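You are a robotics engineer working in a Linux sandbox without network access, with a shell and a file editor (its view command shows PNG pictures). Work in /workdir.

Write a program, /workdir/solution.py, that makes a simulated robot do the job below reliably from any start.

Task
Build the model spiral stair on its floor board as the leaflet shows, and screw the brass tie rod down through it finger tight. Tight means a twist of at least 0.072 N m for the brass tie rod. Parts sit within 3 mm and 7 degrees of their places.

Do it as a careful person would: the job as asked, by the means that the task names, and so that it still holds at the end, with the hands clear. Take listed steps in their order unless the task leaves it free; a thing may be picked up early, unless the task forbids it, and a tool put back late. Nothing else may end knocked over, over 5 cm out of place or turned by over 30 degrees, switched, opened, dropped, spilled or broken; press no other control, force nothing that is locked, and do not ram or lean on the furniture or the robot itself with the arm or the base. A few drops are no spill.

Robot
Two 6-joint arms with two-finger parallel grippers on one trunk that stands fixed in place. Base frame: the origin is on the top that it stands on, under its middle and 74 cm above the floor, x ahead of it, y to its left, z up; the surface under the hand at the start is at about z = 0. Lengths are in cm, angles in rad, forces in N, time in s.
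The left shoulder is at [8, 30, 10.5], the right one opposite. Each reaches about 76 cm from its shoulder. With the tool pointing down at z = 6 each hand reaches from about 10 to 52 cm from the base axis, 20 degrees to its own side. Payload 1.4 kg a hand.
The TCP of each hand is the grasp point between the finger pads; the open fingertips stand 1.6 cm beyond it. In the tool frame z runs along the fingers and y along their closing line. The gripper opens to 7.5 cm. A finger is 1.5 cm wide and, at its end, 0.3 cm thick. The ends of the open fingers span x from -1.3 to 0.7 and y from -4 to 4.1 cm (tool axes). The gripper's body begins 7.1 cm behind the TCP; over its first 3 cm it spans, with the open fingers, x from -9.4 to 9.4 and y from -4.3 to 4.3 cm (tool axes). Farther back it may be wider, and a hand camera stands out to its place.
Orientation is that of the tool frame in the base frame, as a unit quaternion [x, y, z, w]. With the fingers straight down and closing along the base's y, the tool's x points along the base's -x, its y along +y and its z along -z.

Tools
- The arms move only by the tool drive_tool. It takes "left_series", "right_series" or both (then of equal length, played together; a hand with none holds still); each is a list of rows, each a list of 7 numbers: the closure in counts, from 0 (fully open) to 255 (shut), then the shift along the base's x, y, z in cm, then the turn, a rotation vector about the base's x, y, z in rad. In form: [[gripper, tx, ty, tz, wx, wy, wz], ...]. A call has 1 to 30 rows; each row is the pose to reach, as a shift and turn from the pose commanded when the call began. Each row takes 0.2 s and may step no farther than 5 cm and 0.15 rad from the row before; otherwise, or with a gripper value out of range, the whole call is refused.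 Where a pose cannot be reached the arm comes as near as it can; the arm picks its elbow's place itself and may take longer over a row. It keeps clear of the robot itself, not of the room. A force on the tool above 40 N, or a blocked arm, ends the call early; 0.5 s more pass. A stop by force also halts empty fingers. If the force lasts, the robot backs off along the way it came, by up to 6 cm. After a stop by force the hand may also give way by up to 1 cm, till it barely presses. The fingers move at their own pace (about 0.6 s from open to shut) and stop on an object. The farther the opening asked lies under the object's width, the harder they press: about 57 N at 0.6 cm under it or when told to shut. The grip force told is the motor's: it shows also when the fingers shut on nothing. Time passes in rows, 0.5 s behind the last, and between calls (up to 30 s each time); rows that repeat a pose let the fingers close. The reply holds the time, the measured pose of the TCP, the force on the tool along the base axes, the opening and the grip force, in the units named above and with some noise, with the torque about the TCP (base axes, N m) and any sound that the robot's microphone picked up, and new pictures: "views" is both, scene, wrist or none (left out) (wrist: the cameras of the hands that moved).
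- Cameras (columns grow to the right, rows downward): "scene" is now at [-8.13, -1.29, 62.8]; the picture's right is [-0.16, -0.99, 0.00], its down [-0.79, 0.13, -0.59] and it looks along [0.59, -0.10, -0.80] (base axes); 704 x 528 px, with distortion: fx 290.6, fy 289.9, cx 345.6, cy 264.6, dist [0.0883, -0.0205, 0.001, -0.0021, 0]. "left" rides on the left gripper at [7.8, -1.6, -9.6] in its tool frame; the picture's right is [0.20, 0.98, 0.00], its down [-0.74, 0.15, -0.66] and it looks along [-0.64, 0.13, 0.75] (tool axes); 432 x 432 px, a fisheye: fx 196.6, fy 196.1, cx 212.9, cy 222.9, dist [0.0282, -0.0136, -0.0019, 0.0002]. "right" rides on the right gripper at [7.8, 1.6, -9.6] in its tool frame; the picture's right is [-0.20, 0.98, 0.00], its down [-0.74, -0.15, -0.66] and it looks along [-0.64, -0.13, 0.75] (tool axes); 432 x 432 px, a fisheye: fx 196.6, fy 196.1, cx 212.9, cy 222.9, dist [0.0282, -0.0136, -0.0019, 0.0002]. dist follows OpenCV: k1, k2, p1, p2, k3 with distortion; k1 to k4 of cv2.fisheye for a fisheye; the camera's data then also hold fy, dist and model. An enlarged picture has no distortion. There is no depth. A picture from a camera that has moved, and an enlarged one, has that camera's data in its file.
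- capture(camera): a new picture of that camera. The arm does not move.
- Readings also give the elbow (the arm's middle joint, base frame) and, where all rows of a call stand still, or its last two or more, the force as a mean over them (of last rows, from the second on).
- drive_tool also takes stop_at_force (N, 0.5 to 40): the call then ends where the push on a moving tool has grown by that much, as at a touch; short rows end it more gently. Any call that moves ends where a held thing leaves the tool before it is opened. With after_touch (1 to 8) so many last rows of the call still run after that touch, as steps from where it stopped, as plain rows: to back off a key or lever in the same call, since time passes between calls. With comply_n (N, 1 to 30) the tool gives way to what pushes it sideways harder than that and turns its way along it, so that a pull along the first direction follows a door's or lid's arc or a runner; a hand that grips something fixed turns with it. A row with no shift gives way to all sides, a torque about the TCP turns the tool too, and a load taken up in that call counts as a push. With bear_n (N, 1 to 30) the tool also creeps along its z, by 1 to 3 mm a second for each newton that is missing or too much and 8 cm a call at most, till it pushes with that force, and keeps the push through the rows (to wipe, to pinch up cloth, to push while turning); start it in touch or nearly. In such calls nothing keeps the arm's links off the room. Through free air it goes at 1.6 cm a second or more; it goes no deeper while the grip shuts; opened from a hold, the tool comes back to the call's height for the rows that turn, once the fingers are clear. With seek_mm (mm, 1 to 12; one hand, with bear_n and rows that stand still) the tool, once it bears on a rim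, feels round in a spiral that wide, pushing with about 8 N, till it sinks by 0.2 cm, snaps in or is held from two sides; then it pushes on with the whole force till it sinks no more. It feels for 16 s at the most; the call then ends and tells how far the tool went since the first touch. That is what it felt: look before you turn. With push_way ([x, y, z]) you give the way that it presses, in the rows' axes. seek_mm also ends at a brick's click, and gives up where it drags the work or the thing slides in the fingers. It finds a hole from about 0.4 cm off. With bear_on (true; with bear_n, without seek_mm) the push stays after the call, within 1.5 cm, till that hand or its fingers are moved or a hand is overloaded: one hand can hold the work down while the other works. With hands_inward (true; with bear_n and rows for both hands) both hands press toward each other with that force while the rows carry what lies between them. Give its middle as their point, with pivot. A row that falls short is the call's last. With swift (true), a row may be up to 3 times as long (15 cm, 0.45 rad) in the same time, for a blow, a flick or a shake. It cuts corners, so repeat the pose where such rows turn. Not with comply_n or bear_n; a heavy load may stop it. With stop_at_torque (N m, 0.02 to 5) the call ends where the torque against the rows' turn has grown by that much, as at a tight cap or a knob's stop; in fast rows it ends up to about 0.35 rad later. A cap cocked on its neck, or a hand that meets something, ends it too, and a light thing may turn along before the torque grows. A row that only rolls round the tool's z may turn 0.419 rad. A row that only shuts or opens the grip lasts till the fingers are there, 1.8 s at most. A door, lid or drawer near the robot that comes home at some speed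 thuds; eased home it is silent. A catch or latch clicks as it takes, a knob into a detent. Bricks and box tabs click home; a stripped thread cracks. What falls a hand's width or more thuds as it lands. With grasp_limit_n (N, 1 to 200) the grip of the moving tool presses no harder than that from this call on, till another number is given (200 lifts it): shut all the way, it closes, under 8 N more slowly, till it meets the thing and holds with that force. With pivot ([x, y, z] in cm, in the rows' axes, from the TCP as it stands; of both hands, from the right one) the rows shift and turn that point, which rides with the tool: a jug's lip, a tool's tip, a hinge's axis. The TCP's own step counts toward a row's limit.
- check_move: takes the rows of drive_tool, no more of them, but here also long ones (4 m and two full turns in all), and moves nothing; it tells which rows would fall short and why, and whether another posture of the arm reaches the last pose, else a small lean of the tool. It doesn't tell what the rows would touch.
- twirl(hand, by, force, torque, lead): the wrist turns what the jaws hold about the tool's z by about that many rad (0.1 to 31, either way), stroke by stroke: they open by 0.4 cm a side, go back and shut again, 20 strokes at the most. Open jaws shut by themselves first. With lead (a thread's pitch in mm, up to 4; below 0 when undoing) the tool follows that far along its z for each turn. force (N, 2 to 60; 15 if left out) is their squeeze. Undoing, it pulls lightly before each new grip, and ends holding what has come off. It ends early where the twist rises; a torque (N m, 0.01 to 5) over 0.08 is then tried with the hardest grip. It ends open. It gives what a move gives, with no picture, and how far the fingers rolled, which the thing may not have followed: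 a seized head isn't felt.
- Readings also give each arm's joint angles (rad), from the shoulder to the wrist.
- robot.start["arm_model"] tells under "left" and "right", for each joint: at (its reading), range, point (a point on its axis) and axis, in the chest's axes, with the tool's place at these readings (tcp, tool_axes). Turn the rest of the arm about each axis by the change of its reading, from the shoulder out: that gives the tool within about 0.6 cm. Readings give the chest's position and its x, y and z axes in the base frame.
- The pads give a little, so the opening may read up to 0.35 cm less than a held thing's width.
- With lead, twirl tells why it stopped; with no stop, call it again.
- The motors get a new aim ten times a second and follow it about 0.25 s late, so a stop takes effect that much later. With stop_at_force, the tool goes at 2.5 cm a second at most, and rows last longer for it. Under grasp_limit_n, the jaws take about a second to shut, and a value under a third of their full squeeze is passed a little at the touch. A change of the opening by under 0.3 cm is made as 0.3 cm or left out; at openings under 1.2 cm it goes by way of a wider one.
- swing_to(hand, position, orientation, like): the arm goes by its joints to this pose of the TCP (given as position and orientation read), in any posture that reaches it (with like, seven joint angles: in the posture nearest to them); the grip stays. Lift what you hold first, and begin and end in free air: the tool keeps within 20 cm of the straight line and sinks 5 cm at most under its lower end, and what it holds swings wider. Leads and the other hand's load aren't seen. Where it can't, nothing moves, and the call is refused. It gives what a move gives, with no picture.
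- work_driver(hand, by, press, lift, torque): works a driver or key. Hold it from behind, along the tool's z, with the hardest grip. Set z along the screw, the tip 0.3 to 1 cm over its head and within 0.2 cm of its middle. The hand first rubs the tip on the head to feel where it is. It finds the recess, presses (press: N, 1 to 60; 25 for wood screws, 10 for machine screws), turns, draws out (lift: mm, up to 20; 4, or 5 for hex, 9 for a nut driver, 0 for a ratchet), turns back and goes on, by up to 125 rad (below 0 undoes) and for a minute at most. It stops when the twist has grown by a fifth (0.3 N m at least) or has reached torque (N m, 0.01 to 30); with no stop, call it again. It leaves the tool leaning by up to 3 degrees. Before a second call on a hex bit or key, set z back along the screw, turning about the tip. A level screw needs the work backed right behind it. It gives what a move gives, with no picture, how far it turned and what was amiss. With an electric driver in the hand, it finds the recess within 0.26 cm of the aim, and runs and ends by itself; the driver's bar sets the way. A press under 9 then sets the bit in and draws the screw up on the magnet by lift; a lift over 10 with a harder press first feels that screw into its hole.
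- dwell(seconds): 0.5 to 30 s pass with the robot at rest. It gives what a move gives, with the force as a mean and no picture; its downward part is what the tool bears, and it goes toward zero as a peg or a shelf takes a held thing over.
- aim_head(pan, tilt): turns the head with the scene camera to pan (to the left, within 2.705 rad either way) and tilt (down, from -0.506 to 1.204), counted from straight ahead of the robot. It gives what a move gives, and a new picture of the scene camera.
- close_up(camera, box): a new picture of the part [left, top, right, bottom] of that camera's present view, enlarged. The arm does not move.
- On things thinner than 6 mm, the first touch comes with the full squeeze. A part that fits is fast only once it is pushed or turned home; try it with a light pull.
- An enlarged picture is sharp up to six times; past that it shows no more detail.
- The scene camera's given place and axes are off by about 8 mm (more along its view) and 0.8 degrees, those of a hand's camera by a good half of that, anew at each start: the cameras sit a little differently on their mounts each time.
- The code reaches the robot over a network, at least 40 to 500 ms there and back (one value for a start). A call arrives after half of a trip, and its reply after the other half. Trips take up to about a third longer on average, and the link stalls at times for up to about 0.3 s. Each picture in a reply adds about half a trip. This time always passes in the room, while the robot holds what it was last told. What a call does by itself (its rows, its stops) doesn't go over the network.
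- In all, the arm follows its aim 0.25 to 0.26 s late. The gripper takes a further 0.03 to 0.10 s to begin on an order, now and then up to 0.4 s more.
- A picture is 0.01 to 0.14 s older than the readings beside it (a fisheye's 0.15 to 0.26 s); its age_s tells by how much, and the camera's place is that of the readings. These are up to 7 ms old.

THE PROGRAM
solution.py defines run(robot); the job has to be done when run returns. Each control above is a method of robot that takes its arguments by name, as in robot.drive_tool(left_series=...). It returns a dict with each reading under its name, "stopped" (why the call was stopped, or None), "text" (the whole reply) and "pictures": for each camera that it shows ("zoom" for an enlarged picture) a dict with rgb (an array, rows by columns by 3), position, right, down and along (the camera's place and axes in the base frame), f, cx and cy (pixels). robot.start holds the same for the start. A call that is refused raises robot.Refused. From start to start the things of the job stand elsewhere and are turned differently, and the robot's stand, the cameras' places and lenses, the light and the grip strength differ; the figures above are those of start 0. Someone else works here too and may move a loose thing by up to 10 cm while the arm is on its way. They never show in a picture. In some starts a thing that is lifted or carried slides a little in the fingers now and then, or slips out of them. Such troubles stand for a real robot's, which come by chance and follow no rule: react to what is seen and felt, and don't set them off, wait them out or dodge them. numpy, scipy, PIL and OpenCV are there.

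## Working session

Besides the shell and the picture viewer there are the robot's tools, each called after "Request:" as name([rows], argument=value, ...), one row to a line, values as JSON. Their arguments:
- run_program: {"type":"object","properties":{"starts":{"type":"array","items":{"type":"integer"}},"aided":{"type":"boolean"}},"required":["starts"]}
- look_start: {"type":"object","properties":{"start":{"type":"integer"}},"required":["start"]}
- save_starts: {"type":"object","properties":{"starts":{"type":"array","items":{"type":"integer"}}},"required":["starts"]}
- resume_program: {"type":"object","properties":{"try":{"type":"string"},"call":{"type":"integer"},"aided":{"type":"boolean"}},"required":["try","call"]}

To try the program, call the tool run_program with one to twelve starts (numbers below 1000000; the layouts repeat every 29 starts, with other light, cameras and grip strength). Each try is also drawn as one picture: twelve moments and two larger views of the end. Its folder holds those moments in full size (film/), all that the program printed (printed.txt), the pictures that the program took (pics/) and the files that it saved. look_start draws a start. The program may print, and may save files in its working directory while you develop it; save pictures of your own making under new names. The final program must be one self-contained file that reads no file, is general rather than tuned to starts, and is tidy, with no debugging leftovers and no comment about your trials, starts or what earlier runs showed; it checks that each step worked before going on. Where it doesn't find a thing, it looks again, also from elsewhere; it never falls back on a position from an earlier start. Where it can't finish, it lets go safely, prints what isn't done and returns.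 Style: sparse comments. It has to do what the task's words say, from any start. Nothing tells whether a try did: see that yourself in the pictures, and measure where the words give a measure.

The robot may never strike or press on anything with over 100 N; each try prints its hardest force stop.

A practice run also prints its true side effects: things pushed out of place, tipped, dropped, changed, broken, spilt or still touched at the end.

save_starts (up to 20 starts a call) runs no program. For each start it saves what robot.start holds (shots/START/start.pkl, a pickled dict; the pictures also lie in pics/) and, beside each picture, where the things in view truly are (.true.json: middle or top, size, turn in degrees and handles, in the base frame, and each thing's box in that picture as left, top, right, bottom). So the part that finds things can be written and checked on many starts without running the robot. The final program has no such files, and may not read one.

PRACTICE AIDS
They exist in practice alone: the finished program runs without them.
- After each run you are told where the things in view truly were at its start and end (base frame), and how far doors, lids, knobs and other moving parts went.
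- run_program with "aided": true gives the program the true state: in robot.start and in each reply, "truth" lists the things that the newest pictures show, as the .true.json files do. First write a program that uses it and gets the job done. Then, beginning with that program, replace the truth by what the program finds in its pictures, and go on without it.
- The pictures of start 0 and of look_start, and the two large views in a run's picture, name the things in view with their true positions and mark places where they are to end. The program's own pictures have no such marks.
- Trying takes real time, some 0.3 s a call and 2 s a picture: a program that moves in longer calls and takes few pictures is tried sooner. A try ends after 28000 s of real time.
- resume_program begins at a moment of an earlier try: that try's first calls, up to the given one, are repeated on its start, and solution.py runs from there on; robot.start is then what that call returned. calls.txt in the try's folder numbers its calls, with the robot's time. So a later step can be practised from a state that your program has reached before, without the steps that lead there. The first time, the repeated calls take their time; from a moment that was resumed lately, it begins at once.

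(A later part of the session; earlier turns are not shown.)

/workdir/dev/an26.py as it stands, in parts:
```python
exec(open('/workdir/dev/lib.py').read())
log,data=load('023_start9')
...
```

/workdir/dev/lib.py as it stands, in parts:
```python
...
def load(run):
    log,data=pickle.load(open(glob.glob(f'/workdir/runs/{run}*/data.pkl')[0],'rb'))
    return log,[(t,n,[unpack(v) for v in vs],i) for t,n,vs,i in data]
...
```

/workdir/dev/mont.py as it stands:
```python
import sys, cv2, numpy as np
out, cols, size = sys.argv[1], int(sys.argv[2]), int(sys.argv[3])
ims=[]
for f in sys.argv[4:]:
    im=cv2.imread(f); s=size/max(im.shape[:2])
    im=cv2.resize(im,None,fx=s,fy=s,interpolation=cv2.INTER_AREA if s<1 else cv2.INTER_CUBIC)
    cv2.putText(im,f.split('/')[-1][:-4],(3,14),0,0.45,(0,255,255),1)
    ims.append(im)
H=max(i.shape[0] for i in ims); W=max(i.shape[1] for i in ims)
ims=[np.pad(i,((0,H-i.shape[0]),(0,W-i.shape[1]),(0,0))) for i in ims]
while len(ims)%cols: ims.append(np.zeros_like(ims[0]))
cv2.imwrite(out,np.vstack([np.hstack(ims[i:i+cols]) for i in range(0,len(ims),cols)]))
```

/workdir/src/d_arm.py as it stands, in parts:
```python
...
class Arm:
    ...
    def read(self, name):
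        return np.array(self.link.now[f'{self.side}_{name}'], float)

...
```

```bash
cd /workdir; cat src/c_models.py src/c_search.py src/z_dbg.py src/x_full.py build.sh
```

```text
# ---------------------------------------------------------------- the parts and the gripper

STEP_TURN, RISE, SPIGOT = math.radians(30), 1.49, 0.6
FIRST_TURN, FLOOR_Z, PEDESTAL_Z = math.radians(150), 2.0, 3.19
TREADS, HUB = 9, 1.507
TOP = PEDESTAL_Z + (TREADS + 1) * RISE
ROD_SHAFT, ROD_FOOT, ROD_REST, STAND_Z = 15.8, 0.6, 2.75, 5.4


def capped(top, side):
    return lambda n: top if n[2] > 0.3 else side


def bore(z):
    return Solid(turned([(0.222, z - 0.01), (0.222, z + 0.003)], 20), BORE)


def spigot(z, turn):
    profile = [(0.503, z), (0.503, z + SPIGOT - 0.125), (0.396, z + SPIGOT)]
    return [Solid(turned(profile, 4, turn + np.pi / 4), capped(STEEL, SHINY)), bore(z + SPIGOT)]


def hub(z0, z1, paint=BLACK):
    return Solid(turned([(0.993, z0), (0.993, z1 - 0.055), (0.946, z1)]), paint)


def plate(a0, a1):
    arc = np.linspace(a0, a1, 2 + int((a1 - a0) / 0.1))
    return [Solid([polar(r, a, z) for z in heights for r, angles in ((5.61, arc), (0.62, (a0, a1))) for a in angles], paint)
            for heights, paint in (((0.12, 0.34), capped(WOOD, EDGE)), ((0, 0.12), BLACK))]


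def railing(posts, angles, heights):
    line = [polar(6.0, a, z) for a, z in zip(angles, heights)]
    solids = [Solid(tube(a, b, 0.139, 20), WOOD) for a, b in zip(line, line[1:])]
    for a in posts:
        solids.append(Solid(tube(polar(6.0, a, 0.3), polar(6.0, a, np.interp(a, angles, heights)), 0.094, 20), BLACK))
        solids.append(Solid(block([5.5, 6.12], [-0.13, 0.13], [0, 0.3]) @ rz(a).T, BLACK, outline=False))
    return solids


def tread_model():
    angles = np.linspace(-0.236, 0.236, 5)
    return ([hub(0, HUB)] + spigot(HUB, STEP_TURN) + plate(-STEP_TURN / 2, STEP_TURN / 2)
            + railing([0], angles, 5.785 + RISE * angles / STEP_TURN))


def landing_model():
    angles = np.r_[np.linspace(-0.236, 0.264, 5), np.linspace(0.39, 1.01, 6)]
    return ([hub(0, HUB, capped(SLATE, BLACK)), bore(HUB)] + plate(-STEP_TURN / 2, 2 * STEP_TURN)
            + railing([0, 0.436, 0.873], angles, np.minimum(5.785 + RISE * angles / STEP_TURN, 6.55)))


def board_model():
    mat = block([3.4, 6.77], [-1.08, 1.08], [FLOOR_Z, FLOOR_Z + 0.05]) @ rz(math.radians(115.4)).T
    return [Solid(block([-9, 9], [-8.98, 8.93], [0, FLOOR_Z]), capped(FLOOR, PLINTH)),
            Solid(block([7.97, 9], [-9, 8.97], [FLOOR_Z, 6.27]), WALL),
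            Solid(block([-2.03, 7.97], [-9, -7.95], [FLOOR_Z, 6.27]), WALL),
            Solid(mat, RED),
            Solid(turned([(1.285, FLOOR_Z), (1.285, FLOOR_Z + 0.22), (0.95, FLOOR_Z + 0.25)]), BLACK),
            hub(FLOOR_Z, PEDESTAL_Z + 0.015)] + spigot(PEDESTAL_Z + 0.015, FIRST_TURN)


@functools.lru_cache(None)
def gripper_model(gap):
    tip = [[0.4, -0.038, 1.6], [0.4, 0.259, 1.6], [-0.894, -0.072, 1.312], [-0.894, 0.078, 1.312]]
    middle = [[0.409, 0.093, -0.951], [0.409, 0.746, -0.951], [-2.955, 0.075, -0.951], [-2.955, 0.375, -0.951]]
    root = [[0.45, 0.29, -4.8], [0.444, 2.405, -4.8], [-6.46, 0.326, -4.8], [-6.46, 2.2, -4.8]]
    carrier = block([-8.5, 0.7], [0.1, 2.5], [-7, -4.6])
    solids = [Solid((np.array(points) + [0, gap / 2, 0]) * [1, side, 1], HAND, outline)
              for side in (-1, 1) for points, outline in ((tip + middle, True), (middle + root, True), (carrier, False))]
    return solids + [Solid(block([-9.4, 0.9], [-4.5, 4.5], [-10, -6.3]), HAND, outline=False)]


def rod_model():
    shaft = [(0.19, 0.25 - ROD_SHAFT), (0.19, 0)]
    knob = [(0.74, 0), (0.8, 0.07), (0.8, 1.12), (0.28, 1.29)]
    finial = [(0.28, 1.29), (0.44, 1.58), (0.44, 1.86), (0.07, 2.2)]
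    point = Solid(turned([(0.07, 0), (0.18, 0.25)], 24), BLACK, outline=False)
    return [Solid(turned(profile, 24) + ROD_SHAFT * UP, BRASS) for profile in (shaft, knob, finial)] + [point]


def stand_model():
    return [Solid(block([-2, 2], [-2, 2], [0.5, STAND_Z]), BLOCK), Solid(block([-2.9, 2.9], [-2.9, 2.9], [0, 0.5]), BLOCK)]


def seat(level):
    """Where the part of this level belongs, in the board's frame."""
    return pose(rz(FIRST_TURN + level * STEP_TURN), [0, 0, PEDESTAL_Z + level * RISE])


def dots(solids, cell):
    """Balls, as rows of place and radius, that cover the solids' surfaces."""
    points = []
    for s in solids:
        corners = s.points[ConvexHull(s.points).simplices]
        n = int(2 * s.radius / cell * 2) + 2
        mix = np.array([[i, j, n - i - j] for i in range(n + 1) for j in range(n + 1 - i)]) / n
        points.append((mix @ corners).reshape(-1, 3))
    points = np.vstack(points)
    points = points[points[:, 2] > 0.01]
    _, group = np.unique(np.floor(points / cell + 0.5), axis=0, return_inverse=True)
    count = np.bincount(group.ravel())
    return np.c_[np.stack([np.bincount(group.ravel(), c) / count for c in points.T], 1), np.full(len(count), 0.35 * cell)]


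def carried(T, balls):
    return np.c_[apply(T, balls[:, :3]), balls[:, 3]]


def placed(solids, T):
    """The solids moved by T, to be joined to others as one model."""
    copies = [copy.copy(s) for s in solids]
    for s in copies:
        s.points, s.centre, s.normals = apply(T, s.points), apply(T, s.centre), s.normals @ T[:3, :3].T
        s.offsets = s.offsets + s.normals @ T[:3, 3]
    return copies
# ---------------------------------------------------------------- finding things on the table

def evidence(view, hiding=()):
    """Maps from -1 to 1 of what each pixel looks like; 0 where something known is in the way."""
    r, g, b = np.moveaxis(cv2.GaussianBlur(view.rgb, (0, 0), 0.6), 2, 0)
    total = r + g + b
    orange = 2 * np.minimum(1.3 * (r - g), g - b) / (total + 40)
    wood = np.clip((orange - 0.13) / 0.08, -1, 1)
    dark = np.minimum(np.clip((250 - total) / 70, -1, 1), -wood)
    red = np.clip(((r - g - 2 * np.abs(g - b)) / (total + 40) - 0.08) / 0.06, -1, 1)
    yellow = np.minimum(np.clip(((g - b - 1.25 * (r - g)) / (total + 40) - 0.005) / 0.02, -1, 1),
                        np.clip(((r - b) / (total + 40) - 0.09) / 0.04, -1, 1))
    uv = np.stack(np.meshgrid(np.arange(view.w), np.arange(view.h)), -1)
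    shown = view.inside(uv, 1).astype(np.float32)
    if hiding:
        coarse = uv[1::3, 1::3]
        free = np.isinf(cast(hiding, view.eye, view.rays(coarse.reshape(-1, 2)))[0]).reshape(coarse.shape[:2])
        shown *= cv2.resize(free.astype(np.float32), (view.w, view.h)) > 0.9
    maps = {'wood': wood, 'dark': dark, 'red': red, 'yellow': yellow, 'rail': cv2.dilate(wood, np.ones((5, 5)))}
    return {name: values * shown for name, values in maps.items()}


def part_pattern(a0, a1, rail):
    """Groups of a part's points, each with its map and weight."""
    fan = np.linspace(a0 + 0.13, a1 - 0.13, 2 if a1 < 0.5 else 5)
    beside = [polar(r, a + side * 0.6 / r, 0.2) for r in (2.5, 3.7, 5) for a, side in ((a0, -1), (a1, 1))]
    return [('wood', 0.3, [polar(r, a, 0.3) for r in (2.6, 3.8, 5.0) for a in fan]),
            ('dark', 0.3, list(ring(0.7, 0.9, 6))),
            ('wood', -0.2, beside + [polar(6.4, a, 0.2) for a in fan]),
            ('dark', -0.15, list(ring(1.9, 0.6, 8))),
            ('rail', 0.05, [polar(6, a, z) for a, z in rail])]


def board_pattern():
    across = np.linspace(-8, 8, 6)
    return [('wood', 0.3, [[x, y, FLOOR_Z] for x in (-8.2, -4, 4, 7) for y in (-7, -3.5, 0, 8.2)]),
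            ('dark', 0.15, list(ring(0.6, 2.7, 6))),
            ('red', 0.15, [polar(r, math.radians(115), FLOOR_Z) for r in (4.2, 5.1, 6)]),
            ('wood', -0.2, [[-10.2, t, 0.5] for t in across] + [[t, 10.2, 0.5] for t in across]),
            ('wood', -0.2, [[8.5, t, 5] for t in across] + [[t, -8.5, 5] for t in np.linspace(-1, 7, 6)])]


def rack_pattern():
    return [('yellow', 0.2, list(ring(0.3, 16.3, 5))),
            ('rail', 0.15, [[0, 0, z] for z in np.arange(7, 15.5, 1.2)]),
            ('yellow', 0.3, list(ring(1.4, STAND_Z - 0.3, 4, np.pi / 4)) + list(ring(2.3, 0.5, 4, np.pi / 4))),
            ('yellow', -0.35, list(ring(1.7, 16.3, 8)) + list(ring(1.3, 12, 6)) + list(ring(4.2, 0, 8)))]


def on_leaflet(spots):
    return [[0.447 * up, left, 0.894 * up] for left, up in spots]


def leaflet_pattern():
    """The three strongly coloured drawings on the stair's leaflet, and the paper round them."""
    return [('wood', 0.35, on_leaflet([(-14.3 + u, 4.6 + v) for u in (-2.6, 0, 2.6) for v in (-2.6, 2.6)])),
            ('wood', 0.2, on_leaflet([(16.3 + u, 20.7 + v) for u, v in ((-1.5, -0.5), (0, -0.7), (2, 0), (1, 2))])),
            ('wood', 0.1, on_leaflet([(-2.5, 2.3), (-0.5, 2.4), (-3.5, 3.5)])),
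            ('wood', -0.35, on_leaflet([(-19, 4.6), (-9.6, 4.6), (-14.3, 0), (-14.3, 9.2), (16.3, 25.5), (16.3, 17.8),
                                        (20.7, 21), (3, 3), (-6.5, 3)]))]


class Kind:
    def __init__(self, name, solids, pattern, cell=0.9, fan=(0, 0)):
        self.name, self.solids, self.pattern, self.fan = name, solids, pattern, fan
        self.balls = dots(solids, cell)


TREAD = Kind('tread', tread_model(), part_pattern(-STEP_TURN / 2, STEP_TURN / 2, [(-0.15, 5.36), (0, 5.79), (0.15, 6.21)]),
             fan=(-STEP_TURN / 2, STEP_TURN / 2))
LANDING = Kind('landing', landing_model(), part_pattern(-STEP_TURN / 2, 2 * STEP_TURN, [(0, 5.79), (0.45, 6.55), (0.9, 6.55)]),
               fan=(-STEP_TURN / 2, 2 * STEP_TURN))
BOARD = Kind('floor board', board_model(), board_pattern(), 1.0)
ROD = Kind('tie rod', rod_model(), None)
STAND = Kind('rod stand', stand_model(), None)
RACK = Kind('rod in its stand', STAND.solids + placed(ROD.solids, pose(None, ROD_FOOT * UP)), rack_pattern(), 1.6)
LEAFLET = Kind('leaflet', [Solid(np.add(block([0, 0.3], [-21, 21], [0])[:, None], on_leaflet([(0, 0), (0, 29.7)])).reshape(-1, 3), TABLE)],
               leaflet_pattern(), 2.0)


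def search(pattern, view, maps, low, high, rest=np.eye(4), cell=0.3, turns=60, most=12):
    """Best poses, with their scores, of a thing that rests on the table between two corners."""
    groups = [(name, weight / len(points), apply(rest, points)) for name, weight, points in pattern]
    pad = int(max(np.linalg.norm(points[:, :2], axis=1).max() for _, _, points in groups) / cell) + 2
    nx, ny = (np.subtract(high, low) / cell).astype(int) + 1
    x, y = np.meshgrid(low[0] + np.arange(-pad, nx + pad) * cell, low[1] + np.arange(-pad, ny + pad) * cell, indexing='ij')
    layers = {}
    best, best_turn = np.full((nx, ny), -9, np.float32), np.zeros((nx, ny))
    for turn in np.arange(turns) * 2 * np.pi / turns:
        score = np.zeros((nx, ny), np.float32)
        for name, weight, points in groups:
            for i, j, k in np.round(points @ rz(turn).T / cell).astype(int):
                if (name, weight, k) not in layers:
                    uv = view.project(np.stack([x, y, np.full(x.shape, k * cell)], -1))
                    layers[name, weight, k] = np.float32(weight) * view.sample(uv, maps[name])
                score += layers[name, weight, k][pad + i:pad + i + nx, pad + j:pad + j + ny]
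        best_turn[score > best] = turn
        best = np.maximum(best, score)
    found = []
    for _ in range(most):
        i, j = np.unravel_index(best.argmax(), best.shape)
        top = np.where(np.hypot(x - x[pad + i, 0], y - y[0, pad + j])[pad:-pad, pad:-pad] < 2, best, -9)
        ii, jj = np.nonzero((top > best[i, j] - 0.02) & (np.abs(wrap(best_turn - best_turn[i, j])) < 0.3))
        turn = np.angle(np.exp(1j * best_turn[ii, jj]).sum())
        found.append((float(best[i, j]), pose(rz(turn), [low[0] + ii.mean() * cell, low[1] + jj.mean() * cell, 0]) @ rest))
        best[top > -9] = -9
    return found
import pickle, time, os
np.set_printoptions(precision=2, suppress=True, linewidth=220)
class Dbg:
    def __init__(self):
        self.log = []; self.n = 0; self.k = 0; self.t = 0; self.level = 2; self.data = []; self.truth = None; self.quiet = False; self.out = None; self.setbacks = []; self.patience = 99
    def call(self, name, args, reply):
        self.n += 1; self.t = reply.get('t', self.t)
        if reply.get('truth'): self.truth = reply['truth']
        self.log.append((name, args, {k: v for k, v in reply.items() if k not in ('pictures', 'truth')}))
        if reply.get('stopped'): self.say('STOPPED', reply['stopped'])
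        txt = reply.get('text', '')
        for line in txt.split('\n'):
            if any(w in line.lower() for w in ('sound', 'heard', 'thud', 'click', 'crack', 'short', 'slip', 'slid')) and name != 'check_move': self.say('TEXT', line[:200])
    def say(self, *a, level=1):
        if level <= self.level:
            if self.out is None: self.out = open('log.txt', 'w', buffering=1)
            print(f'[{self.n} {self.t:.0f}s]', *[round(float(x), 3) if isinstance(x, (float, np.floating)) else x for x in a], file=self.out)
    def draw(self, tag, views, bodies, hidden=()):
        if self.quiet: return
        ims = []
        for view in views:
            k = 1.5 if view.w < 500 else 1
            im = cv2.resize(np.clip(np.ascontiguousarray(view.rgb[:, :, ::-1]) * 1.15, 0, 255).astype(np.uint8), None, fx=k, fy=k, interpolation=cv2.INTER_CUBIC)
            for i, (S, T) in enumerate(bodies):
                c = contour(S, T, view, [b for j, b in enumerate(bodies) if j != i] + list(hidden), 5.0)
                if not c: continue
                uv = view.project(apply(T, c['local']))
                off, st = find_edges(view, uv, c['normal'], c['step'], 3)
                for u, o, s in zip(uv, off, st):
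                    cv2.circle(im, tuple(np.round(((u + 0.5) * k - 0.5) * 16).astype(int)), 16, (0, 255, 0) if abs(o) < 1.3 and s > 7 else (255, 0, 255), -1, cv2.LINE_AA, 4)
            ims.append(im)
        H = max(i.shape[0] for i in ims)
        cv2.imwrite(f'd{self.n:04d}_{tag}.jpg', np.hstack([np.pad(i, ((0, H - i.shape[0]), (0, 0), (0, 0))) for i in ims]), [cv2.IMWRITE_JPEG_QUALITY, 88])
    def keep(self, tag, views, **info):
        vs = []
        for v in views:
            v = copy.copy(v); v.rgb = cv2.imencode('.png', np.clip(v.rgb, 0, 255).round().astype(np.uint8))[1]; vs.append(v.__dict__)
        self.data.append((tag, self.n, vs, info))
    def anchor(self, arm, q, true):
        import sys
        self.data.append(('anchor', self.n, [], dict(side=arm.side, q=q, true=true, by=sys._getframe(2).f_code.co_name, miss=between(arm.links(q)[0], true))))
    def true(self, name):
        return [v for t in self.truth or [] if t['name'] == name for v in (*np.round(t.get('centre'), 2).tolist(), t.get('yaw'))]
    def where(self):
        import traceback, sys
        return ' < '.join(f'{f.name}:{f.lineno}' for f in traceback.extract_tb(sys.exc_info()[2])[::-1])
    def check(self, b):
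        if not b.world.held: save_state(b, f'{self.n:04d}')
    def setback(self, b, trouble):
        self.setbacks.append(trouble[:50]); save_state(b, f'{self.n:04d}')
        if len(self.setbacks) >= self.patience: raise KeyboardInterrupt
    def save(self):
        pickle.dump((self.log, self.data), open('data.pkl', 'wb'))
DBG = Dbg()
def show(T): return np.r_[T[:3, 3], np.degrees([heading(T), math.atan2(T[0, 2], T[2, 2]), math.atan2(T[1, 2], T[2, 2])])]
U = np.array([10, 10, 10, 57.3, 57.3, 57.3])
class Resumed:
    def __init__(self, robot, start):
        self.r = robot
        first = pickle.load(open(f'/workdir/shots/{start}/start.pkl', 'rb'))
        self.start = {**first, **robot.start, 'pictures': first['pictures']}
    def __getattr__(self, name): return getattr(self.r, name)
def save_state(b, tag):
    w = b.world
    th = lambda t: t and (t.kind.name, t.T)
    arms = [{k: ({**v.__dict__, 'rgb': None} if k == 'camera' and v else v) for k, v in a.__dict__.items() if k not in ('link', 'chain')} for a in b.arms]
    pickle.dump(dict(arms=arms, things={k: th(getattr(w, k)) for k in ('board', 'rod', 'stand', 'leaflet')}, parts=[th(p) for p in w.parts], held=w.held and (w.held.arm.side, th(w.held.thing), w.held.L), whole=w.whole and {**w.whole.__dict__, 'rgb': None}, rest={k: getattr(w, k) for k in ('stack', 'back', 'unseen', 'scene_fix')}), open(f'state_{tag}.pkl', 'wb'))
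    DBG.say('STATE', tag, level=2)
def load_state(b, path):
    d = pickle.load(open(path, 'rb')); w = b.world
    kinds = {k.name: k for k in (TREAD, LANDING, BOARD, ROD, STAND, LEAFLET)}
    for a, s in zip(b.arms, d['arms']):
        a.__dict__.update(s); v = View.__new__(View); v.__dict__.update(s['camera']); a.camera = v
    for k, t in d['things'].items(): setattr(w, k, t and Thing(kinds[t[0]], t[1]))
    w.parts = [Thing(kinds[t[0]], t[1]) for t in d['parts']]
    w.__dict__.update(d['rest'])
    if d.get('held'):
        side, t, L = d['held']; w.held = Hold(b.arms[side == 'right'], Thing(kinds[t[0]], t[1]), L)
    if d.get('whole'):
        w.whole = View.__new__(View); w.whole.__dict__.update(d['whole'])
def guarded(robot, action, b=None):
    t0 = time.time()
    b = b or Builder(robot)
    try:
        action(b)
    except BaseException as e:
        import traceback
        DBG.say(traceback.format_exc()); print('ERR', repr(e))
    finally:
        DBG.save()
        print('real', round(time.time() - t0), 'cpu', round(time.process_time()), 'stack', len(b.world.stack), 'tight', b.tight, DBG.setbacks)
def run(robot):
    DBG.patience = 6
    def action(b):
        print(b.work()); b.withdraw()
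    guarded(robot, action)
#!/bin/bash
# usage: build.sh [experiment file]
cd /workdir/src
cat a_geom.py b_vis.py c_models.py c_search.py d_arm.py $(ls e_*.py f_*.py 2>/dev/null) z_dbg.py $1 > ../solution.py
python3 -m py_compile ../solution.py
```

```bash
cd /workdir; cat src/b_vis.py
```

```text
# ---------------------------------------------------------------- solids

TABLE, BLACK, WOOD, EDGE, STEEL, SHINY, FLOOR, PLINTH, WALL, RED, BRASS, HAND, BLOCK, BORE, SLATE = range(15)
COLOURS = np.array([[170, 170, 170], [38, 36, 36], [160, 105, 45], [130, 78, 28], [135, 135, 138], [0, 0, 0],
                    [170, 105, 42], [70, 38, 15], [110, 105, 105], [135, 45, 50], [135, 100, 25], [42, 42, 42],
                    [165, 135, 85], [15, 15, 15], [60, 60, 64]], float)


class Solid:
    """A convex solid; paint gives a face's material from its normal."""

    def __init__(self, points, paint, outline=True):
        self.points = np.array(points, float)
        self.outline = outline
        hull = ConvexHull(self.points)
        planes, face = [], []
        for e in hull.equations:
            same = [i for i, p in enumerate(planes) if np.abs(p - e).max() < 1e-6]
            if not same:
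                planes.append(e)
            face.append(same[0] if same else len(planes) - 1)
        planes = np.array(planes)
        self.normals, self.offsets = planes[:, :3], -planes[:, 3]
        self.material = np.array([paint(n) if callable(paint) else paint for n in self.normals])
        edges = []
        for s, (tri, near) in enumerate(zip(hull.simplices, hull.neighbors)):
            for k in range(3):
                if face[s] < face[near[k]]:
                    edges.append([tri[k - 1], tri[k - 2], face[s], face[near[k]]])
        self.edges = np.array(edges)
        self.sharp = (self.normals[self.edges[:, 2]] * self.normals[self.edges[:, 3]]).sum(1) < 0.82
        self.centre = (self.points.min(0) + self.points.max(0)) / 2
        self.radius = np.linalg.norm(self.points - self.centre, axis=1).max()


def ring(r, z, n=40, turn=0.0):
    a = turn + np.arange(n) * 2 * np.pi / n
    r = r / math.sqrt(math.cos(np.pi / n)) if n > 4 else r * math.sqrt(2)
    return np.c_[r * np.cos(a), r * np.sin(a), np.full(n, z)]


def turned(profile, n=40, turn=0.0):
    return np.vstack([ring(r, z, n, turn) for r, z in profile])


def block(x, y, z):
    return np.array([[a, b, c] for a in x for b in y for c in z], float)


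def tube(a, b, r, n=12):
    d = np.array(b, float) - a
    w = d / np.linalg.norm(d)
    u = np.cross(w, [0.31, 0.95, 0.02] if abs(w[2]) > 0.8 else [0, 0, 1.0])
    u /= np.linalg.norm(u)
    return turned([(r, 0), (r, np.linalg.norm(d))], n) @ np.array([u, np.cross(w, u), w]) + a


def polar(r, angle, z):
    return np.array([r * math.cos(angle), r * math.sin(angle), z])


def cast(bodies, eye, rays):
    """First hit of unit rays: distance, material, and an id of the face."""
    n = len(rays)
    depth, material, ident = np.full(n, np.inf), np.zeros(n, int), np.full(n, -1)
    for b, (solids, T) in enumerate(bodies):
        o, v = T[:3, :3].T @ (eye - T[:3, 3]), rays @ T[:3, :3]
        c = np.array([s.centre for s in solids]) - o
        near = (c * c).sum(1) - (v @ c.T) ** 2 < np.array([s.radius for s in solids]) ** 2
        for k in np.flatnonzero(near.any(0)):
            s, i = solids[k], np.flatnonzero(near[:, k])
            slope = v[i] @ s.normals.T
            slope[np.abs(slope) < 1e-12] = 1e-12
            t = (s.offsets - s.normals @ o) / slope
            enter = np.where(slope < 0, t, -np.inf)
            face, first = enter.argmax(1), enter.max(1)
            hit = (first < np.where(slope > 0, t, np.inf).min(1)) & (first > 0) & (first < depth[i])
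            i, face = i[hit], face[hit]
            depth[i], material[i], ident[i] = first[hit], s.material[face], (b * 1000 + k) * 1000 + face
    return depth, material, ident


# ---------------------------------------------------------------- pictures

def table_colour(rgb):
    """The commonest bright and greyish colour of a picture."""
    c = np.asarray(rgb, float)[::3, ::3, :3].reshape(-1, 3)
    c = c[(np.ptp(c, axis=1) < 0.25 * c.max(1)) & (c.max(1) > 70)]
    return np.median(c[c.sum(1) >= np.percentile(c.sum(1), 40)], axis=0)


class View:
    """A picture, balanced to the table's colour, with its camera."""

    def __init__(self, picture, white):
        p = picture
        self.rgb = (np.asarray(p['rgb'])[:, :, :3] * (COLOURS[TABLE] / white)).astype(np.float32)
        self.h, self.w = self.rgb.shape[:2]
        self.T = pose(ortho(np.array([p['right'], p['down'], p['along']], float).T), p['position'])
        self.f, self.c = np.array([p['f'], p.get('fy') or p['f']]), np.array([p['cx'], p['cy']])
        self.fisheye = p.get('model') == 'fisheye'
        self.k = np.array(p['dist'], float) if p.get('dist') is not None else np.zeros(5)

    @property
    def eye(self):
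        return self.T[:3, 3]

    def moved(self, T):
        view = copy.copy(self)
        view.T = T @ self.T
        return view

    def project(self, X):
        c = (np.asarray(X, float) - self.eye) @ self.T[:3, :3]
        k = self.k
        if self.fisheye:
            r = np.hypot(c[..., 0], c[..., 1]) + 1e-9
            a = np.arctan2(r, c[..., 2])
            s = np.minimum(a * a, 2.5)
            m = c[..., :2] * (a * (1 + s * (k[0] + s * (k[1] + s * (k[2] + s * k[3])))) / r)[..., None]
        else:
            m = c[..., :2] / np.maximum(c[..., 2:], 1e-3)
            x, y = m[..., 0], m[..., 1]
            s = np.minimum(x * x + y * y, 3.0)
            m = m * (1 + s * (k[0] + s * (k[1] + s * k[4])))[..., None] + np.stack(
                [2 * k[2] * x * y + k[3] * (s + 2 * x * x), k[2] * (s + 2 * y * y) + 2 * k[3] * x * y], -1)
        return m * self.f + self.c

    def rays(self, uv):
        m = ((np.asarray(uv, float) - self.c) / self.f).reshape(-1, 1, 2)
        if self.fisheye:
            m = cv2.fisheye.undistortPoints(m, np.eye(3), self.k)
        elif self.k.any():
            m = cv2.undistortPoints(m, np.eye(3), self.k)
        return unit(np.c_[m.reshape(-1, 2), np.ones(len(m))]) @ self.T[:3, :3].T

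    def inside(self, uv, margin=2.0):
        ok = (uv >= margin).all(-1) & (uv[..., 0] < self.w - 1 - margin) & (uv[..., 1] < self.h - 1 - margin)
        if self.fisheye:
            ok &= np.linalg.norm(uv - self.c, axis=-1) < 0.505 * self.w - margin
        return ok

    def sample(self, uv, image=None):
        uv = np.asarray(uv, np.float32)
        flat = uv.reshape(-1, 2)
        pad = np.zeros((-len(flat) % 512, 2), np.float32)
        image = self.rgb if image is None else image
        out = cv2.remap(image, np.vstack([flat, pad]).reshape(-1, 512, 2), None, cv2.INTER_LINEAR,
                        borderMode=cv2.BORDER_REPLICATE)
        return out.reshape(-1, *image.shape[2:])[:len(flat)].reshape(*uv.shape[:-1], *image.shape[2:])


# ---------------------------------------------------------------- fitting a model's edges to pictures

def contour(solids, T, view, others, spacing):
    """Points on the model's edges that should show, with the colour step expected across each."""
    eye = T[:3, :3].T @ (view.eye - T[:3, 3])
    ends, info = [], []
    for k, s in enumerate(solids):
        if s.outline:
            front = s.normals @ eye > s.offsets
            a, b = front[s.edges[:, 2]], front[s.edges[:, 3]]
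            e = np.flatnonzero((a != b) | (a & b & s.sharp))
            ends.append(s.points[s.edges[e, :2]])
            info.append(np.c_[np.full(len(e), k), s.edges[e], (a & b)[e]])
    ends, info = np.vstack(ends), np.vstack(info)
    world = ends @ T[:3, :3].T + T[:3, 3]
    span = np.linalg.norm(unit(world[:, 0] - view.eye) - unit(world[:, 1] - view.eye), axis=1) * view.f[0]
    count = np.diff(np.floor(np.r_[0, np.cumsum(span)] / spacing)).astype(int)
    e = np.repeat(np.arange(len(ends)), count)
    share = ((np.arange(len(e)) - np.repeat(np.cumsum(count) - count, count) + 0.5) / count[e])[:, None]
    X = world[e, 0] * (1 - share) + world[e, 1] * share
    keep = view.inside(view.project(X))
    e, share, X = e[keep], share[keep], X[keep]
    if len(e) == 0:
        return None
    along = unit(world[e, 1] - world[e, 0])
    ray, far = unit(X - view.eye), np.linalg.norm(X - view.eye, axis=1)
    side = unit(np.cross(along, ray) + 1e-12)
    uv = view.project(X)
    tangent = unit(view.project(X + 0.01 * along) - uv + 1e-12)
    normal = np.c_[-tangent[:, 1], tangent[:, 0]]
    gain = ((view.project(X + 0.01 * side) - uv) * normal).sum(1) * 100
    normal *= np.where(gain < 0, -1, 1)[:, None]
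    crease = info[e, 5] == 1
    off = side * np.where(crease, 2.5 / (np.abs(gain) + 1e-6), np.minimum(1.5 / (np.abs(gain) + 1e-6), 0.12))[:, None]
    depth, material, ident = (a.reshape(3, -1) for a in cast(
        [(solids, T)] + list(others), view.eye, np.vstack([ray, unit(X - off - view.eye), unit(X + off - view.eye)])))
    faces = np.sort(info[e, :1] * 1000 + info[e, 3:5], axis=1)
    step = COLOURS[material[2]] - COLOURS[material[1]]
    step[(material[1:] == SHINY).any(0)] = np.nan
    own = (ident[1:] >= 0) & (ident[1:] < 1000000)
    keep = (depth[0] > far - 0.04) & ~(np.linalg.norm(step, axis=1) < 48) & own.any(0)
    keep &= (own | (depth[1:] > far - 0.15)).all(0)
    keep &= ~crease | (np.sort(ident[1:].T, axis=1) == faces).all(1)
    if not keep.any():
        return None
    return dict(local=((X - T[:3, 3]) @ T[:3, :3])[keep], normal=normal[keep], step=step[keep],
                solid=info[e, 0][keep], ends=info[e, 1:3][keep], share=share[keep], material=material[1:, keep].T)


def find_edges(view, uv, normal, step, reach):
    """Offsets along the normals to the best matching colour steps, and their strengths."""
    stride = max(1.0, reach / 14)
    n = int(np.ceil(reach / stride)) + 2
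    s = np.arange(-n, n + 1) * stride
    tangent = np.c_[normal[:, 1], -normal[:, 0]]
    line = uv[:, None] + s[:, None] * normal[:, None]
    image = view.rgb if stride < 1.5 else cv2.GaussianBlur(view.rgb, (0, 0), 0.45 * stride)
    profile = sum(view.sample(line + t * stride * tangent[:, None], image) for t in (-1.2, 0, 1.2)) / 3
    grad = profile[:, 2:] - profile[:, :-2]
    size = np.linalg.norm(grad, axis=2) + 1e-6
    score = np.where(np.isnan(step[:, :1]), 0.6 * size, (grad * unit(step)[:, None]).sum(2))
    score = np.where(view.inside(line[:, 1:-1], 1), np.maximum(score, 0) ** 2 / size, 0)
    mid = score[:, 1:-1]
    peak = (mid >= score[:, :-2]) & (mid > score[:, 2:])
    i = (np.minimum(mid, 60) ** 0.7 * mid ** 0.3 * peak * np.exp(-0.7 * (s[2:-2] / reach) ** 2)).argmax(1) + 1
    rows = np.arange(len(uv))
    a, b, c = score[rows, i - 1], score[rows, i], score[rows, i + 1]
    offset = s[i + 1] + stride * np.clip(0.5 * (a - c) / np.minimum(a - 2 * b + c, -1e-6), -0.5, 0.5)
    return offset, np.where(peak[rows, i - 1], b, 0)


def fit(solids, T, views, others=(), reach=0.4, prior=None, sigma=(1, 1, 1, 0.15, 0.15, 0.15)):
    """Pose of a model in the views, searched from reach cm down; also the share and number of agreeing edge points."""
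    prior = T if prior is None else prior
    stiff = np.diag(1 / np.square(sigma))
    middle = apply(T, np.mean([s.centre for s in solids], axis=0))
    density = [view.f[0] / max(np.linalg.norm(middle - view.eye), 8.0) for view in views]
    finest = 2.2 / max(density)
    for span in np.geomspace(max(reach, finest), finest, 2 + max(0, int(math.log(reach / finest) / 0.6))):
        found = []
        for view, per_cm in zip(views, density):
            c = contour(solids, T, view, others, np.clip(per_cm / 10, 2, 5))
            if c:
                pixels = np.clip(span * per_cm, 2.2, 36)
                uv = view.project(apply(T, c['local']))
                offset, strength = find_edges(view, uv, c['normal'], c['step'], pixels)
                sure = ~np.isnan(c['step'][:, 0])
                weight = np.clip((strength - 5) / 20, 0, 1) * np.where(sure, 1, 0.5 * (span < 0.1))
                lit = view.sample(uv + np.array([-3, 3])[:, None, None] * c['normal']).sum(2).max(0) > 200
                found.append((view, c['local'], c['normal'], uv + offset[:, None] * c['normal'], weight, sure, lit,
                              np.geomspace(pixels * 0.7, max(0.6, pixels * 0.15), 5), max(1.2, 0.025 * per_cm)))
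        if sum(f[5].sum() for f in found) < 8:
            return T, 0.0, 0
        for k in range(5):
            H, g = stiff.copy(), stiff @ between(T, prior)
            agree = against = 0
            for view, local, normal, target, weight, sure, lit, scales, close in found:
                lever = local @ T[:3, :3].T
                uv = view.project(lever + T[:3, 3] + np.vstack([np.zeros(3), np.eye(3) * 1e-3])[:, None])
                G = ((uv[1:] - uv[0]) * normal).sum(2).T * 1e3
                J = np.c_[G, np.cross(lever, G)]
                r = ((target - uv[0]) * normal).sum(1)
                w = weight / (1 + (r / scales[k]) ** 2) ** 2 / (4 * scales[k] ** 2)
                H += (J.T * w) @ J
                g += J.T @ (w * r)
                met = (np.abs(r) < close) & (weight > 0.1)
                agree += int((sure & met).sum())
                against += (sure & ~met) @ np.where(lit, 1, 0.3)
            T = nudge(T, np.linalg.solve(H, g))
    return T, agree / (agree + against), agree
```

```bash
cd /workdir; awk -F'[[ ]' '$2>=520 && $2<=580' runs/023_start9/log.txt | grep -v "settle\|pulse" | cut -c1-260 | head -40; ls runs/023_start9 | head -5; ls runs/023_start9/film; sed -n '556,574p' runs/023_start9/calls.txt | cut -c1-200
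```

```text
[520 752s]    watch [30.54 -8.76 16.59 62.1   1.58 -0.09] 0.814 727
[520 752s]    second sight [ 0.15 -0.32  0.59] 0.973 False 1
[520 752s]    tip [-0.14 -0.25  0.94] miss 0.144
[527 762s] sight rod [-0.06 -0.15  0.43 54.44  0.35  1.88] mouth [-0.  -0.  18.1] knob [-0.25  0.02  1.03] 0.904 0.885 innov [ 0.46  0.24 -0.85  0.25  0.03  0.1 ] F [1.5 0.1 3. ]
[528 762s]    watch [30.55 -8.77 16.59 62.11  1.56 -0.08] 0.826 719
[528 762s]    second sight [ 0.02 -0.13  0.32] 0.974 False 1
[528 762s]    tip [-0.04 -0.12  0.39] miss 0.086
[529 766s]       lower 0.5 [ 0.   16.64  0.    0.    0.    0.  ] got [-2.15 17.85  1.92  0.02 -0.68 -0.19]
[530 768s]       lower 0.394 [ 0.   13.08  0.    0.    0.    0.  ] got [-0.31 17.05  2.24 -0.17  0.76 -0.66]
[533 768s] sight rod [-0.33 -0.59 -0.76 54.4   2.14  3.79] mouth [-0.   0.  18.1] knob [-0.17  0.04  0.95] 0.929 0.844 innov [-1.38  0.42 -0.26  0.7  -1.2   0.28] F [1.4 0.4 2.1]
[538 774s]    watch [30.53 -8.84 16.59 62.77  1.54 -0.17] 0.758 667
[538 774s] thread 17.307 17.16 lean [-0.08 -0.78 -0.    0.07 -0.05  0.  ] steer [0. 0. 0. 0. 0. 0.] slip [-0.13  0.02 -0.01] 0.922 F [ 0.8 -0.5  1.9]
[544 781s]    watch [30.62 -8.64 16.58 62.27  2.07  1.32] 0.816 715
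[544 781s] thread 15.66 15.719 lean [ 0.88  1.59 -0.   -1.43  0.48  0.  ] steer [0.06 0.54 0.   0.   0.   0.  ] slip [-0.11 -0.03  0.05] 0.895 F [ 0.   0.6 -0.7]
[548 786s]    watch [30.51 -8.79 16.57 62.24  1.42 -0.26] 0.785 680
[548 786s] thread 13.16 13.337 lean [-0.31 -0.33 -0.    0.14 -0.17  0.  ] steer [-0.56 -0.57  0.    0.    0.    0.  ] slip [-0.11  0.01  0.03] 0.91 F [ 0.6 -0.4  0. ]
[552 791s]    watch [30.52 -8.8  16.56 62.24  1.39 -0.25] 0.802 693
[552 791s] thread 10.66 10.573 lean [-0.28 -0.39 -0.    0.14 -0.2   0.  ] steer [-0.34 -0.34  0.   -0.07  0.09  0.  ] slip [-0.11  0.02 -0.  ] 0.899 F [-0.1 -0.2 -0.2]
[556 796s]    watch [30.51 -8.81 16.56 62.25  1.26 -0.25] 0.79 678
[556 796s] thread 8.073 8.159 lean [-0.36 -0.5  -0.    0.14 -0.33  0.  ] steer [-0.14 -0.07  0.   -0.14  0.19  0.  ] slip [-0.08  0.    0.  ] 0.921 F [0.4 0.6 0.2]
[560 800s]    watch [30.52 -8.78 16.55 61.96  1.49 -0.3 ] 0.764 658
[560 800s] thread 5.573 5.441 lean [-0.24 -0.27 -0.    0.18 -0.1  -0.  ] steer [ 0.11  0.28  0.   -0.21  0.35  0.  ] slip [-0.16 -0.02  0.01] 0.903 F [-0.8 -0.8 -1.3]
[564 804s]    watch [30.51 -8.83 16.54 62.15  1.58 -0.39] 0.743 627
[564 804s] thread 3.65 3.546 lean [-0.29 -0.72 -0.    0.28 -0.01  0.  ] steer [ 0.28  0.47  0.   -0.31  0.4   0.  ] slip [-0.33 -0.05  0.03] 0.818 F [ 0.8 -1.  -0.3]
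[567 812s] STATE 0567
[567 812s] turn plan -3.925 right 0.45 [100.   0.]
[567 812s] route right 1 [[29.0, -11.0, 24.0]]
[570 816s]    detect floor board 0.759 [30.48 -9.38  0.16  2.08  0.43  1.03] 0.344 359
[570 816s]    detect floor board 0.435 [33.26 -5.77 -0.03 57.88  0.07 -0.35] 0.155 170
[570 816s] SETBACK the board is not to be seen seek_stair:1440 < fit_stair:1456 < sight_knob:2091 < screw:2120 < advance:2168 < work:2201
[570 816s] STATE 0570
[570 816s] route right 1 [[22.0, -52.0, 25.0]]
[574 823s]    detect floor board 0.968 [30.41 -8.85 -0.06  2.31  1.25 -0.73] 0.371 1075
[575 823s]    detect floor board 0.975 [30.42 -8.84 -0.05  2.37  1.18 -0.78] 0.376 1051
[577 823s]    detect floor board 0.985 [30.4  -8.86 -0.01  2.01  1.1   0.12] 0.939 1109
[577 823s] floor board [30.4  -8.86 -0.01  2.01  1.1   0.12] 1.924
[578 823s] stack level 9 [-0.16  1.81 -0.    0.02 -0.   -1.77] 0.202 93
[579 823s] stack level 8 [ 1.71  0.07 -0.   -0.01  0.    0.18] 0.279 68
[580 829s] SETBACK the stair is not to be seen as it should stand survey:1467 < work:2198
[580 829s] STATE 0580
calls.txt
d0015_find.jpg
d0016_level.jpg
d0017_find.jpg
d0026_stair.jpg
00_0s.png
01_48s.png
02_90s.png
03_142s.png
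04_224s.png
05_345s.png
06_480s.png
07_657s.png
08_810s.png
09_835s.png
10_842s.png
11_853s.png
556 796.9 s close_up
557 800.1 s drive_tool
558 800.5 s capture
559 800.9 s close_up
560 801.6 s close_up
561 804.4 s drive_tool
562 804.7 s capture
563 805.2 s close_up
564 805.9 s close_up
565 807.5 s drive_tool
566 809.8 s dwell
567 812.5 s drive_tool
568 812.9 s check_move
569 815.9 s drive_tool
570 816.2 s capture
571 817.3 s check_move
572 822.9 s drive_tool
573 823.2 s capture
574 823.7 s close_up
```

```bash
cd /workdir; cat dev/lib.py; cat dev/ed.py; cat src/x_exp13.py
```

```text
import glob,os
for f in ['a_geom.py','b_vis.py','c_models.py','c_search.py','d_arm.py']+sorted(os.path.basename(x) for x in glob.glob('/workdir/src/[ef]_*.py'))+['z_dbg.py']: exec(compile(open('/workdir/src/'+f).read(),f,'exec'))
def unpack(d):
    v=View.__new__(View); v.__dict__.update(d); v.rgb=cv2.imdecode(d['rgb'],1).astype(np.float32); return v
def load(run):
    log,data=pickle.load(open(glob.glob(f'/workdir/runs/{run}*/data.pkl')[0],'rb'))
    return log,[(t,n,[unpack(v) for v in vs],i) for t,n,vs,i in data]
def show(T): return np.r_[T[:3, 3], np.degrees([heading(T), math.atan2(T[0, 2], T[2, 2]), math.atan2(T[1, 2], T[2, 2])])]
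U=np.array([10,10,10,57.3,57.3,57.3])
os.makedirs('/tmp/w',exist_ok=True); os.chdir('/tmp/w')
import json
from PIL import Image
def rawpic(path):
    p=json.load(open(path+'.json')); p=p.get('camera',p) if isinstance(p.get('camera'),dict) else p
    p['rgb']=np.array(Image.open(path+'.png').convert('RGB')); return p
def pic(run,name,cam='scene'):
    d=glob.glob(f'/workdir/runs/{run}')[0]+'/pics/'
    return View(rawpic(d+name),table_colour(rawpic(d+'000_'+cam)['rgb']))
def truth(s): return json.load(open(f'/workdir/shots/{s}/pics/000_scene.true.json'))['things']
import sys; DBG.out=sys.stdout
def sub(f, a, b):
    s=open('/workdir/src/'+f).read()
    assert s.count(a)==1, (f,a,s.count(a))
    open('/workdir/src/'+f,'w').write(s.replace(a,b))
def cut(f, a, b, new):
    s=open('/workdir/src/'+f).read()
    assert s.count(a)==1, (f,a,s.count(a))
    i=s.index(a); j=s.index(b,i) if b else len(s)
    open('/workdir/src/'+f,'w').write(s[:i]+new+s[j:])
def run(robot):
    def action(b):
        b.wake(); rng=np.random.default_rng(0); out=[]
        for arm in b.arms[::-1]:
            other=b.arms[arm.side=='left']
            sg=np.sign(arm.chain.base[1])
            for zone,base,count in (('own',arm.chain.base,420),('other',other.chain.base,160),('mast',np.zeros(3),80)):
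                if zone=='own': home=pose(tool_axes(-sg*0.5,0.3),arm.chain.base+polar(24,-sg*0.5,20))
                else: home=pose(tool_axes(-sg*1.2,0.4),[22,-sg*8,20])
                arm.travel([arm.solve(home)])
                n=0
                while n<(count if arm.side=='right' else count//2):
                    a=rng.uniform(-np.pi,np.pi); r=rng.uniform(7,19)
                    p=base+polar(r,a,1.2)
                    if p[0]<1: continue
                    T=pose(tool_axes(rng.uniform(-np.pi,np.pi),rng.uniform(-0.3,0.7)),p)
                    Ts=np.array([raised(T,h) for h in (16,8,0)])
                    qs=arm.chain.ik(Ts)
                    if arm.chain.spare(qs).min()<0.03: continue
                    way=np.vstack([np.linspace(arm.aim,qs[0],5)[1:],qs[2]])
                    try: t=b.link.call('check_move',**arm.rows(way))['text']
                    except robot.Refused as e: t='refused '+str(e)
                    out.append((arm.side,zone,T,other.joints,t)); n+=1
            arm.travel([b.parked(arm)])
        pickle.dump(out,open('self.pkl','wb'))
    guarded(robot, action)
```

```bash
cd /workdir; cat > dev/an27.py <<'E'
exec(open('/workdir/dev/lib.py').read())
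log,data=pickle.load(open('/workdir/runs/023_start9/data.pkl','rb'))
for i in range(560,570):
    name,args,rep=log[i]
    print(i+1,name,{k:(np.round(v,2).tolist() if 'series' in k else v) for k,v in args.items()})
    print('    ',rep['text'][:900].replace('\n',' | '))
E
python3 dev/an27.py | cut -c1-1300; python3 dev/mont.py /tmp/w/m.png 2 800 runs/023_start9/film/08_810s.png runs/023_start9/film/09_835s.png
```

```text
561 drive_tool {'right_series': [[255.0, -0.04, -0.13, -0.03, 0.02, -0.01, 0.0], [255.0, -0.04, -0.13, -0.43, 0.02, -0.01, 0.0], [255.0, -0.03, -0.13, -1.03, 0.02, -0.01, 0.0], [255.0, -0.02, -0.13, -1.43, 0.02, -0.01, 0.0], [255.0, -0.02, -0.13, -1.63, 0.02, -0.01, 0.0], [255.0, -0.02, -0.13, -1.63, 0.02, -0.01, 0.0], [255.0, -0.02, -0.13, -1.63, 0.02, -0.01, 0.0], [255.0, -0.01, -0.0, -1.92, -0.0, 0.0, -0.0]]}
     t: 804.4 | left_position: [22.63, 53.63, 25.01] | left_orientation: [-0.448, 0.866, 0.103, 0.198] | left_contact_force: [-0.5, -0.3, -0.2] | left_wrist_torque: [0.0, 0.01, 0.02] | left_finger_gap: 3.29 | left_gripper_force: 0.0 | left_joint angles: [-0.958, -0.075, 0.0, 1.403, 1.363, 1.571, -0.003] | left_elbow: [6.0, 30.0, 36.81] | right_position: [30.6, -9.59, 20.96] | right_orientation: [-0.483, 0.737, 0.247, 0.403] | right_contact_force: [0.8, -1.0, -0.3] | right_wrist_torque: [0.01, -0.02, 0.04] | right_finger_gap: 1.49 | right_gripper_force: 16.4 | right_joint angles: [0.476, -0.41, 0.0, 2.066, 0.609, 1.04, -0.429] | right_elbow: [-1.61, -33.9, 34.71] | right joints allow a turn about the tool's z of: [2.618, -1.571] | chest position: [0.0, 0.02, 10.49] | chest axes: [[1.0, 0.0, 0.0], [0.0, 1.0, 0.0], [0.0, 0.0, 1.0]] | head pan, tilt: [-0.002, 1.002]
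562 capture {'camera': 'right'}
     taken
563 close_up {'camera': 'right', 'box': [182, 169, 256, 244]}
     5.55 times; it has an f, cx and cy of its own
564 close_up {'camera': 'scene', 'box': [324, 182, 442, 270]}
     5.99 times; it has an f, cx and cy of its own
565 drive_tool {'right_series': [[143.0, -0.1, -0.02, -0.1, 0.0, -0.0, -0.0], [143.0, -0.1, -0.02, -0.1, 0.0, -0.0, -0.0]], 'grasp_limit_n': 30}
     t: 807.5 | left_position: [22.63, 53.63, 25.01] | left_orientation: [-0.448, 0.866, 0.103, 0.198] | left_contact_force: [-1.2, -0.7, -0.2] | left_wrist_torque: [-0.03, 0.0, 0.03] | left_finger_gap: 3.29 | left_gripper_force: 0.1 | left_joint angles: [-0.958, -0.075, 0.0, 1.403, 1.363, 1.571, -0.003] | left_elbow: [6.0, 30.0, 36.81] | right_position: [30.65, -9.64, 20.96] | right_orientation: [-0.482, 0.738, 0.246, 0.404] | right_contact_force: [-0.2, -0.3, -1.1] | right_wrist_torque: [0.0, -0.02, 0.04] | right_finger_gap: 3.29 | right_gripper_force: 0.0 | right_joint angles: [0.475, -0.41, 0.0, 2.066, 0.609, 1.04, -0.431] | right_elbow: [-1.61, -33.9, 34.71] | right joints allow a turn about the tool's z of: [2.618, -1.571] | chest position: [0.0, 0.02, 10.49] | chest axes: [[1.0, 0.0, 0.0], [0.0, 1.0, 0.0], [0.0, 0.0, 1.0]] | head pan, tilt: [-0.002, 1.002]
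566 dwell {'seconds': 1.5}
     t: 809.8 | left_position: [22.63, 53.63, 25.01] | left_orientation: [-0.448, 0.866, 0.103, 0.198] | left_contact_force: [0.6, 0.7, -0.6] | left_mean force: [-0.12, -0.14, -0.04] | left_wrist_torque: [0.04, 0.01, 0.01] | left_finger_gap: 3.29 | left_gripper_force: 0.0 | left_joint angles: [-0.958, -0.075, 0.0, 1.403, 1.363, 1.571, -0.003] | left_elbow: [6.0, 30.0, 36.81] | right_position: [30.65, -9.64, 20.96] | right_orientation: [-0.482, 0.738, 0.246, 0.404] | right_contact_force: [-0.8, -0.4, -0.5] | right_mean force: [-0.72, 0.09, -0.19] | right_wrist_torque: [0.0, 0.0, 0.0] | right_finger_gap: 3.29 | right_gripper_force: 0.1 | right_joint angles: [0.475, -0.41, 0.0, 2.066, 0.609, 1.04, -0.431] | right_elbow: [-1.61, -33.9, 34.71] | chest position: [0.0, 0.02, 10.49] | chest axes: [[1.0, 0.0, 0.0], [0.0, 1.0, 0.0], [0.0, 0.0, 1.0]] | head pan, tilt: [-0.002, 1.002]
567 drive_tool {'right_series': [[143.0, -0.02, -0.43, 1.81, 0.02, -0.04, 0.01], [143.0, -0.21, -0.84, 2.1, 0.02, -0.04, 0.01], [143.0, -0.5, -1.45, 2.54, 0.02, -0.04, 0.01], [143.0, -0.78, -2.05, 2.97, 0.02, -0.04, 0.01], [143.0, -1.07, -2.66, 3.41, 0.02, -0.04, 0.01], [143.0, -1.25, -3.07, 3.7, 0.02, -0.04, 0.01], [143.0, -1.35, -3.27, 3.84, 0.01, -0.04, 0.01], [143.0, -1.35, -3.27, 3.84, 0.01, -0.04, 0.01], [143.0, -1.35, -3.27, 3.84, 0.01, -0.04, 0.01], [143.0, -1.22, -3.08, 2.26, -0.0, -0.0, -0.0]]}
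     t: 812.5 | left_position: [22.63, 53.63, 25.01] | left_orientation: [-0.448, 0.866, 0.103, 0.198] | left_contact_force: [-0.1, -0.5, -0.2] | left_wrist_torque: [0.01, 0.02, 0.05] | left_finger_gap: 3.29 | left_gripper_force: 0.1 | left_joint angles: [-0.958, -0.075, 0.0, 1.403, 1.363, 1.571, -0.003] | left_elbow: [6.0, 30.0, 36.81] | right_position: [29.48, -12.67, 23.79] | right_orientation: [-0.481, 0.735, 0.244, 0.411] | right_contact_force: [-0.3, 0.2, 0.1] | right_wrist_torque: [0.01, -0.03, -0.02] | right_finger_gap: 3.29 | right_gripper_force: 0.0 | right_joint angles: [0.37, -0.476, 0.0, 1.988, 0.782, 0.965, -0.51] | right_elbow: [-3.4, -33.69, 33.98] | right joints allow a turn about the tool's z of: [2.793, -1.571] | chest position: [0.0, 0.02, 10.49] | chest axes: [[1.0, 0.0, 0.0], [0.0, 1.0, 0.0], [0.0, 0.0, 1.0]] | head pan, tilt: [-0.002, 1.002]
568 check_move {'right_series': [[143.0, 0.3, 0.53, 0.29, -0.07, 0.08, -0.05], [143.0, 0.5, 1.06, 0.54, -0.15, 0.16, -0.11], [143.0, 0.62, 1.6, 0.77, -0.23, 0.21, -0.17], [143.0, 0.66, 2.13, 0.99, -0.31, 0.26, -0.22], [143.0, 0.64, 2.67, 1.21, -0.4, 0.28, -0.28]]}
     every row is in reach
569 drive_tool {'right_series': [[143.0, 0.27, 0.37, 1.16, -0.01, 0.01, -0.03], [143.0, 0.41, 0.66, 1.23, -0.05, 0.06, -0.05], [143.0, 0.58, 1.1, 1.33, -0.11, 0.12, -0.1], [143.0, 0.68, 1.55, 1.4, -0.17, 0.18, -0.14], [143.0, 0.73, 2.0, 1.48, -0.25, 0.22, -0.19], [143.0, 0.72, 2.47, 1.55, -0.32, 0.26, -0.24], [143.0, 0.69, 2.78, 1.61, -0.37, 0.27, -0.27], [143.0, 0.67, 2.94, 1.64, -0.4, 0.28, -0.29], [143.0, 0.67, 2.94, 1.64, -0.4, 0.28, -0.29], [143.0, 0.67, 2.94, 1.64, -0.4, 0.28, -0.29], [143.0, 0.64, 2.67, 1.21, -0.4, 0.28, -0.28]]}
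     t: 815.9 | left_position: [22.63, 53.63, 25.01] | left_orientation: [-0.448, 0.866, 0.103, 0.198] | left_contact_force: [-0.8, -0.2, -0.4] | left_wrist_torque: [0.01, 0.04, 0.07] | left_finger_gap: 3.29 | left_gripper_force: 0.1 | left_joint angles: [-0.958, -0.075, 0.0, 1.403, 1.363, 1.571, -0.003] | left_elbow: [6.0, 30.0, 36.81] | right_position: [30.05, -9.71, 24.7] | right_orientation: [-0.407, 0.879, 0.102, 0.227] | right_contact_force: [1.8, 2.5, 2.8] | right_wrist_torque: [-0.04, 0.0, 0.0] | right_finger_gap: 3.29 | right_gripper_force: 0.1 | right_joint angles: [0.679, -0.033, 0.0, 1.391, 1.286, 1.487, -0.166] | right_elbow: [6.89, -29.31, 36.91] | right joints allow a turn about the tool's z of: [2.269, -1.92] | chest position: [0.0, 0.02, 10.49] | chest axes: [[1.0, 0.0, 0.0], [0.0, 1.0, 0.0], [0.0, 0.0, 1.0]] | head pan, tilt: [-0.002, 1.002]
570 capture {'camera': 'right'}
     taken
```

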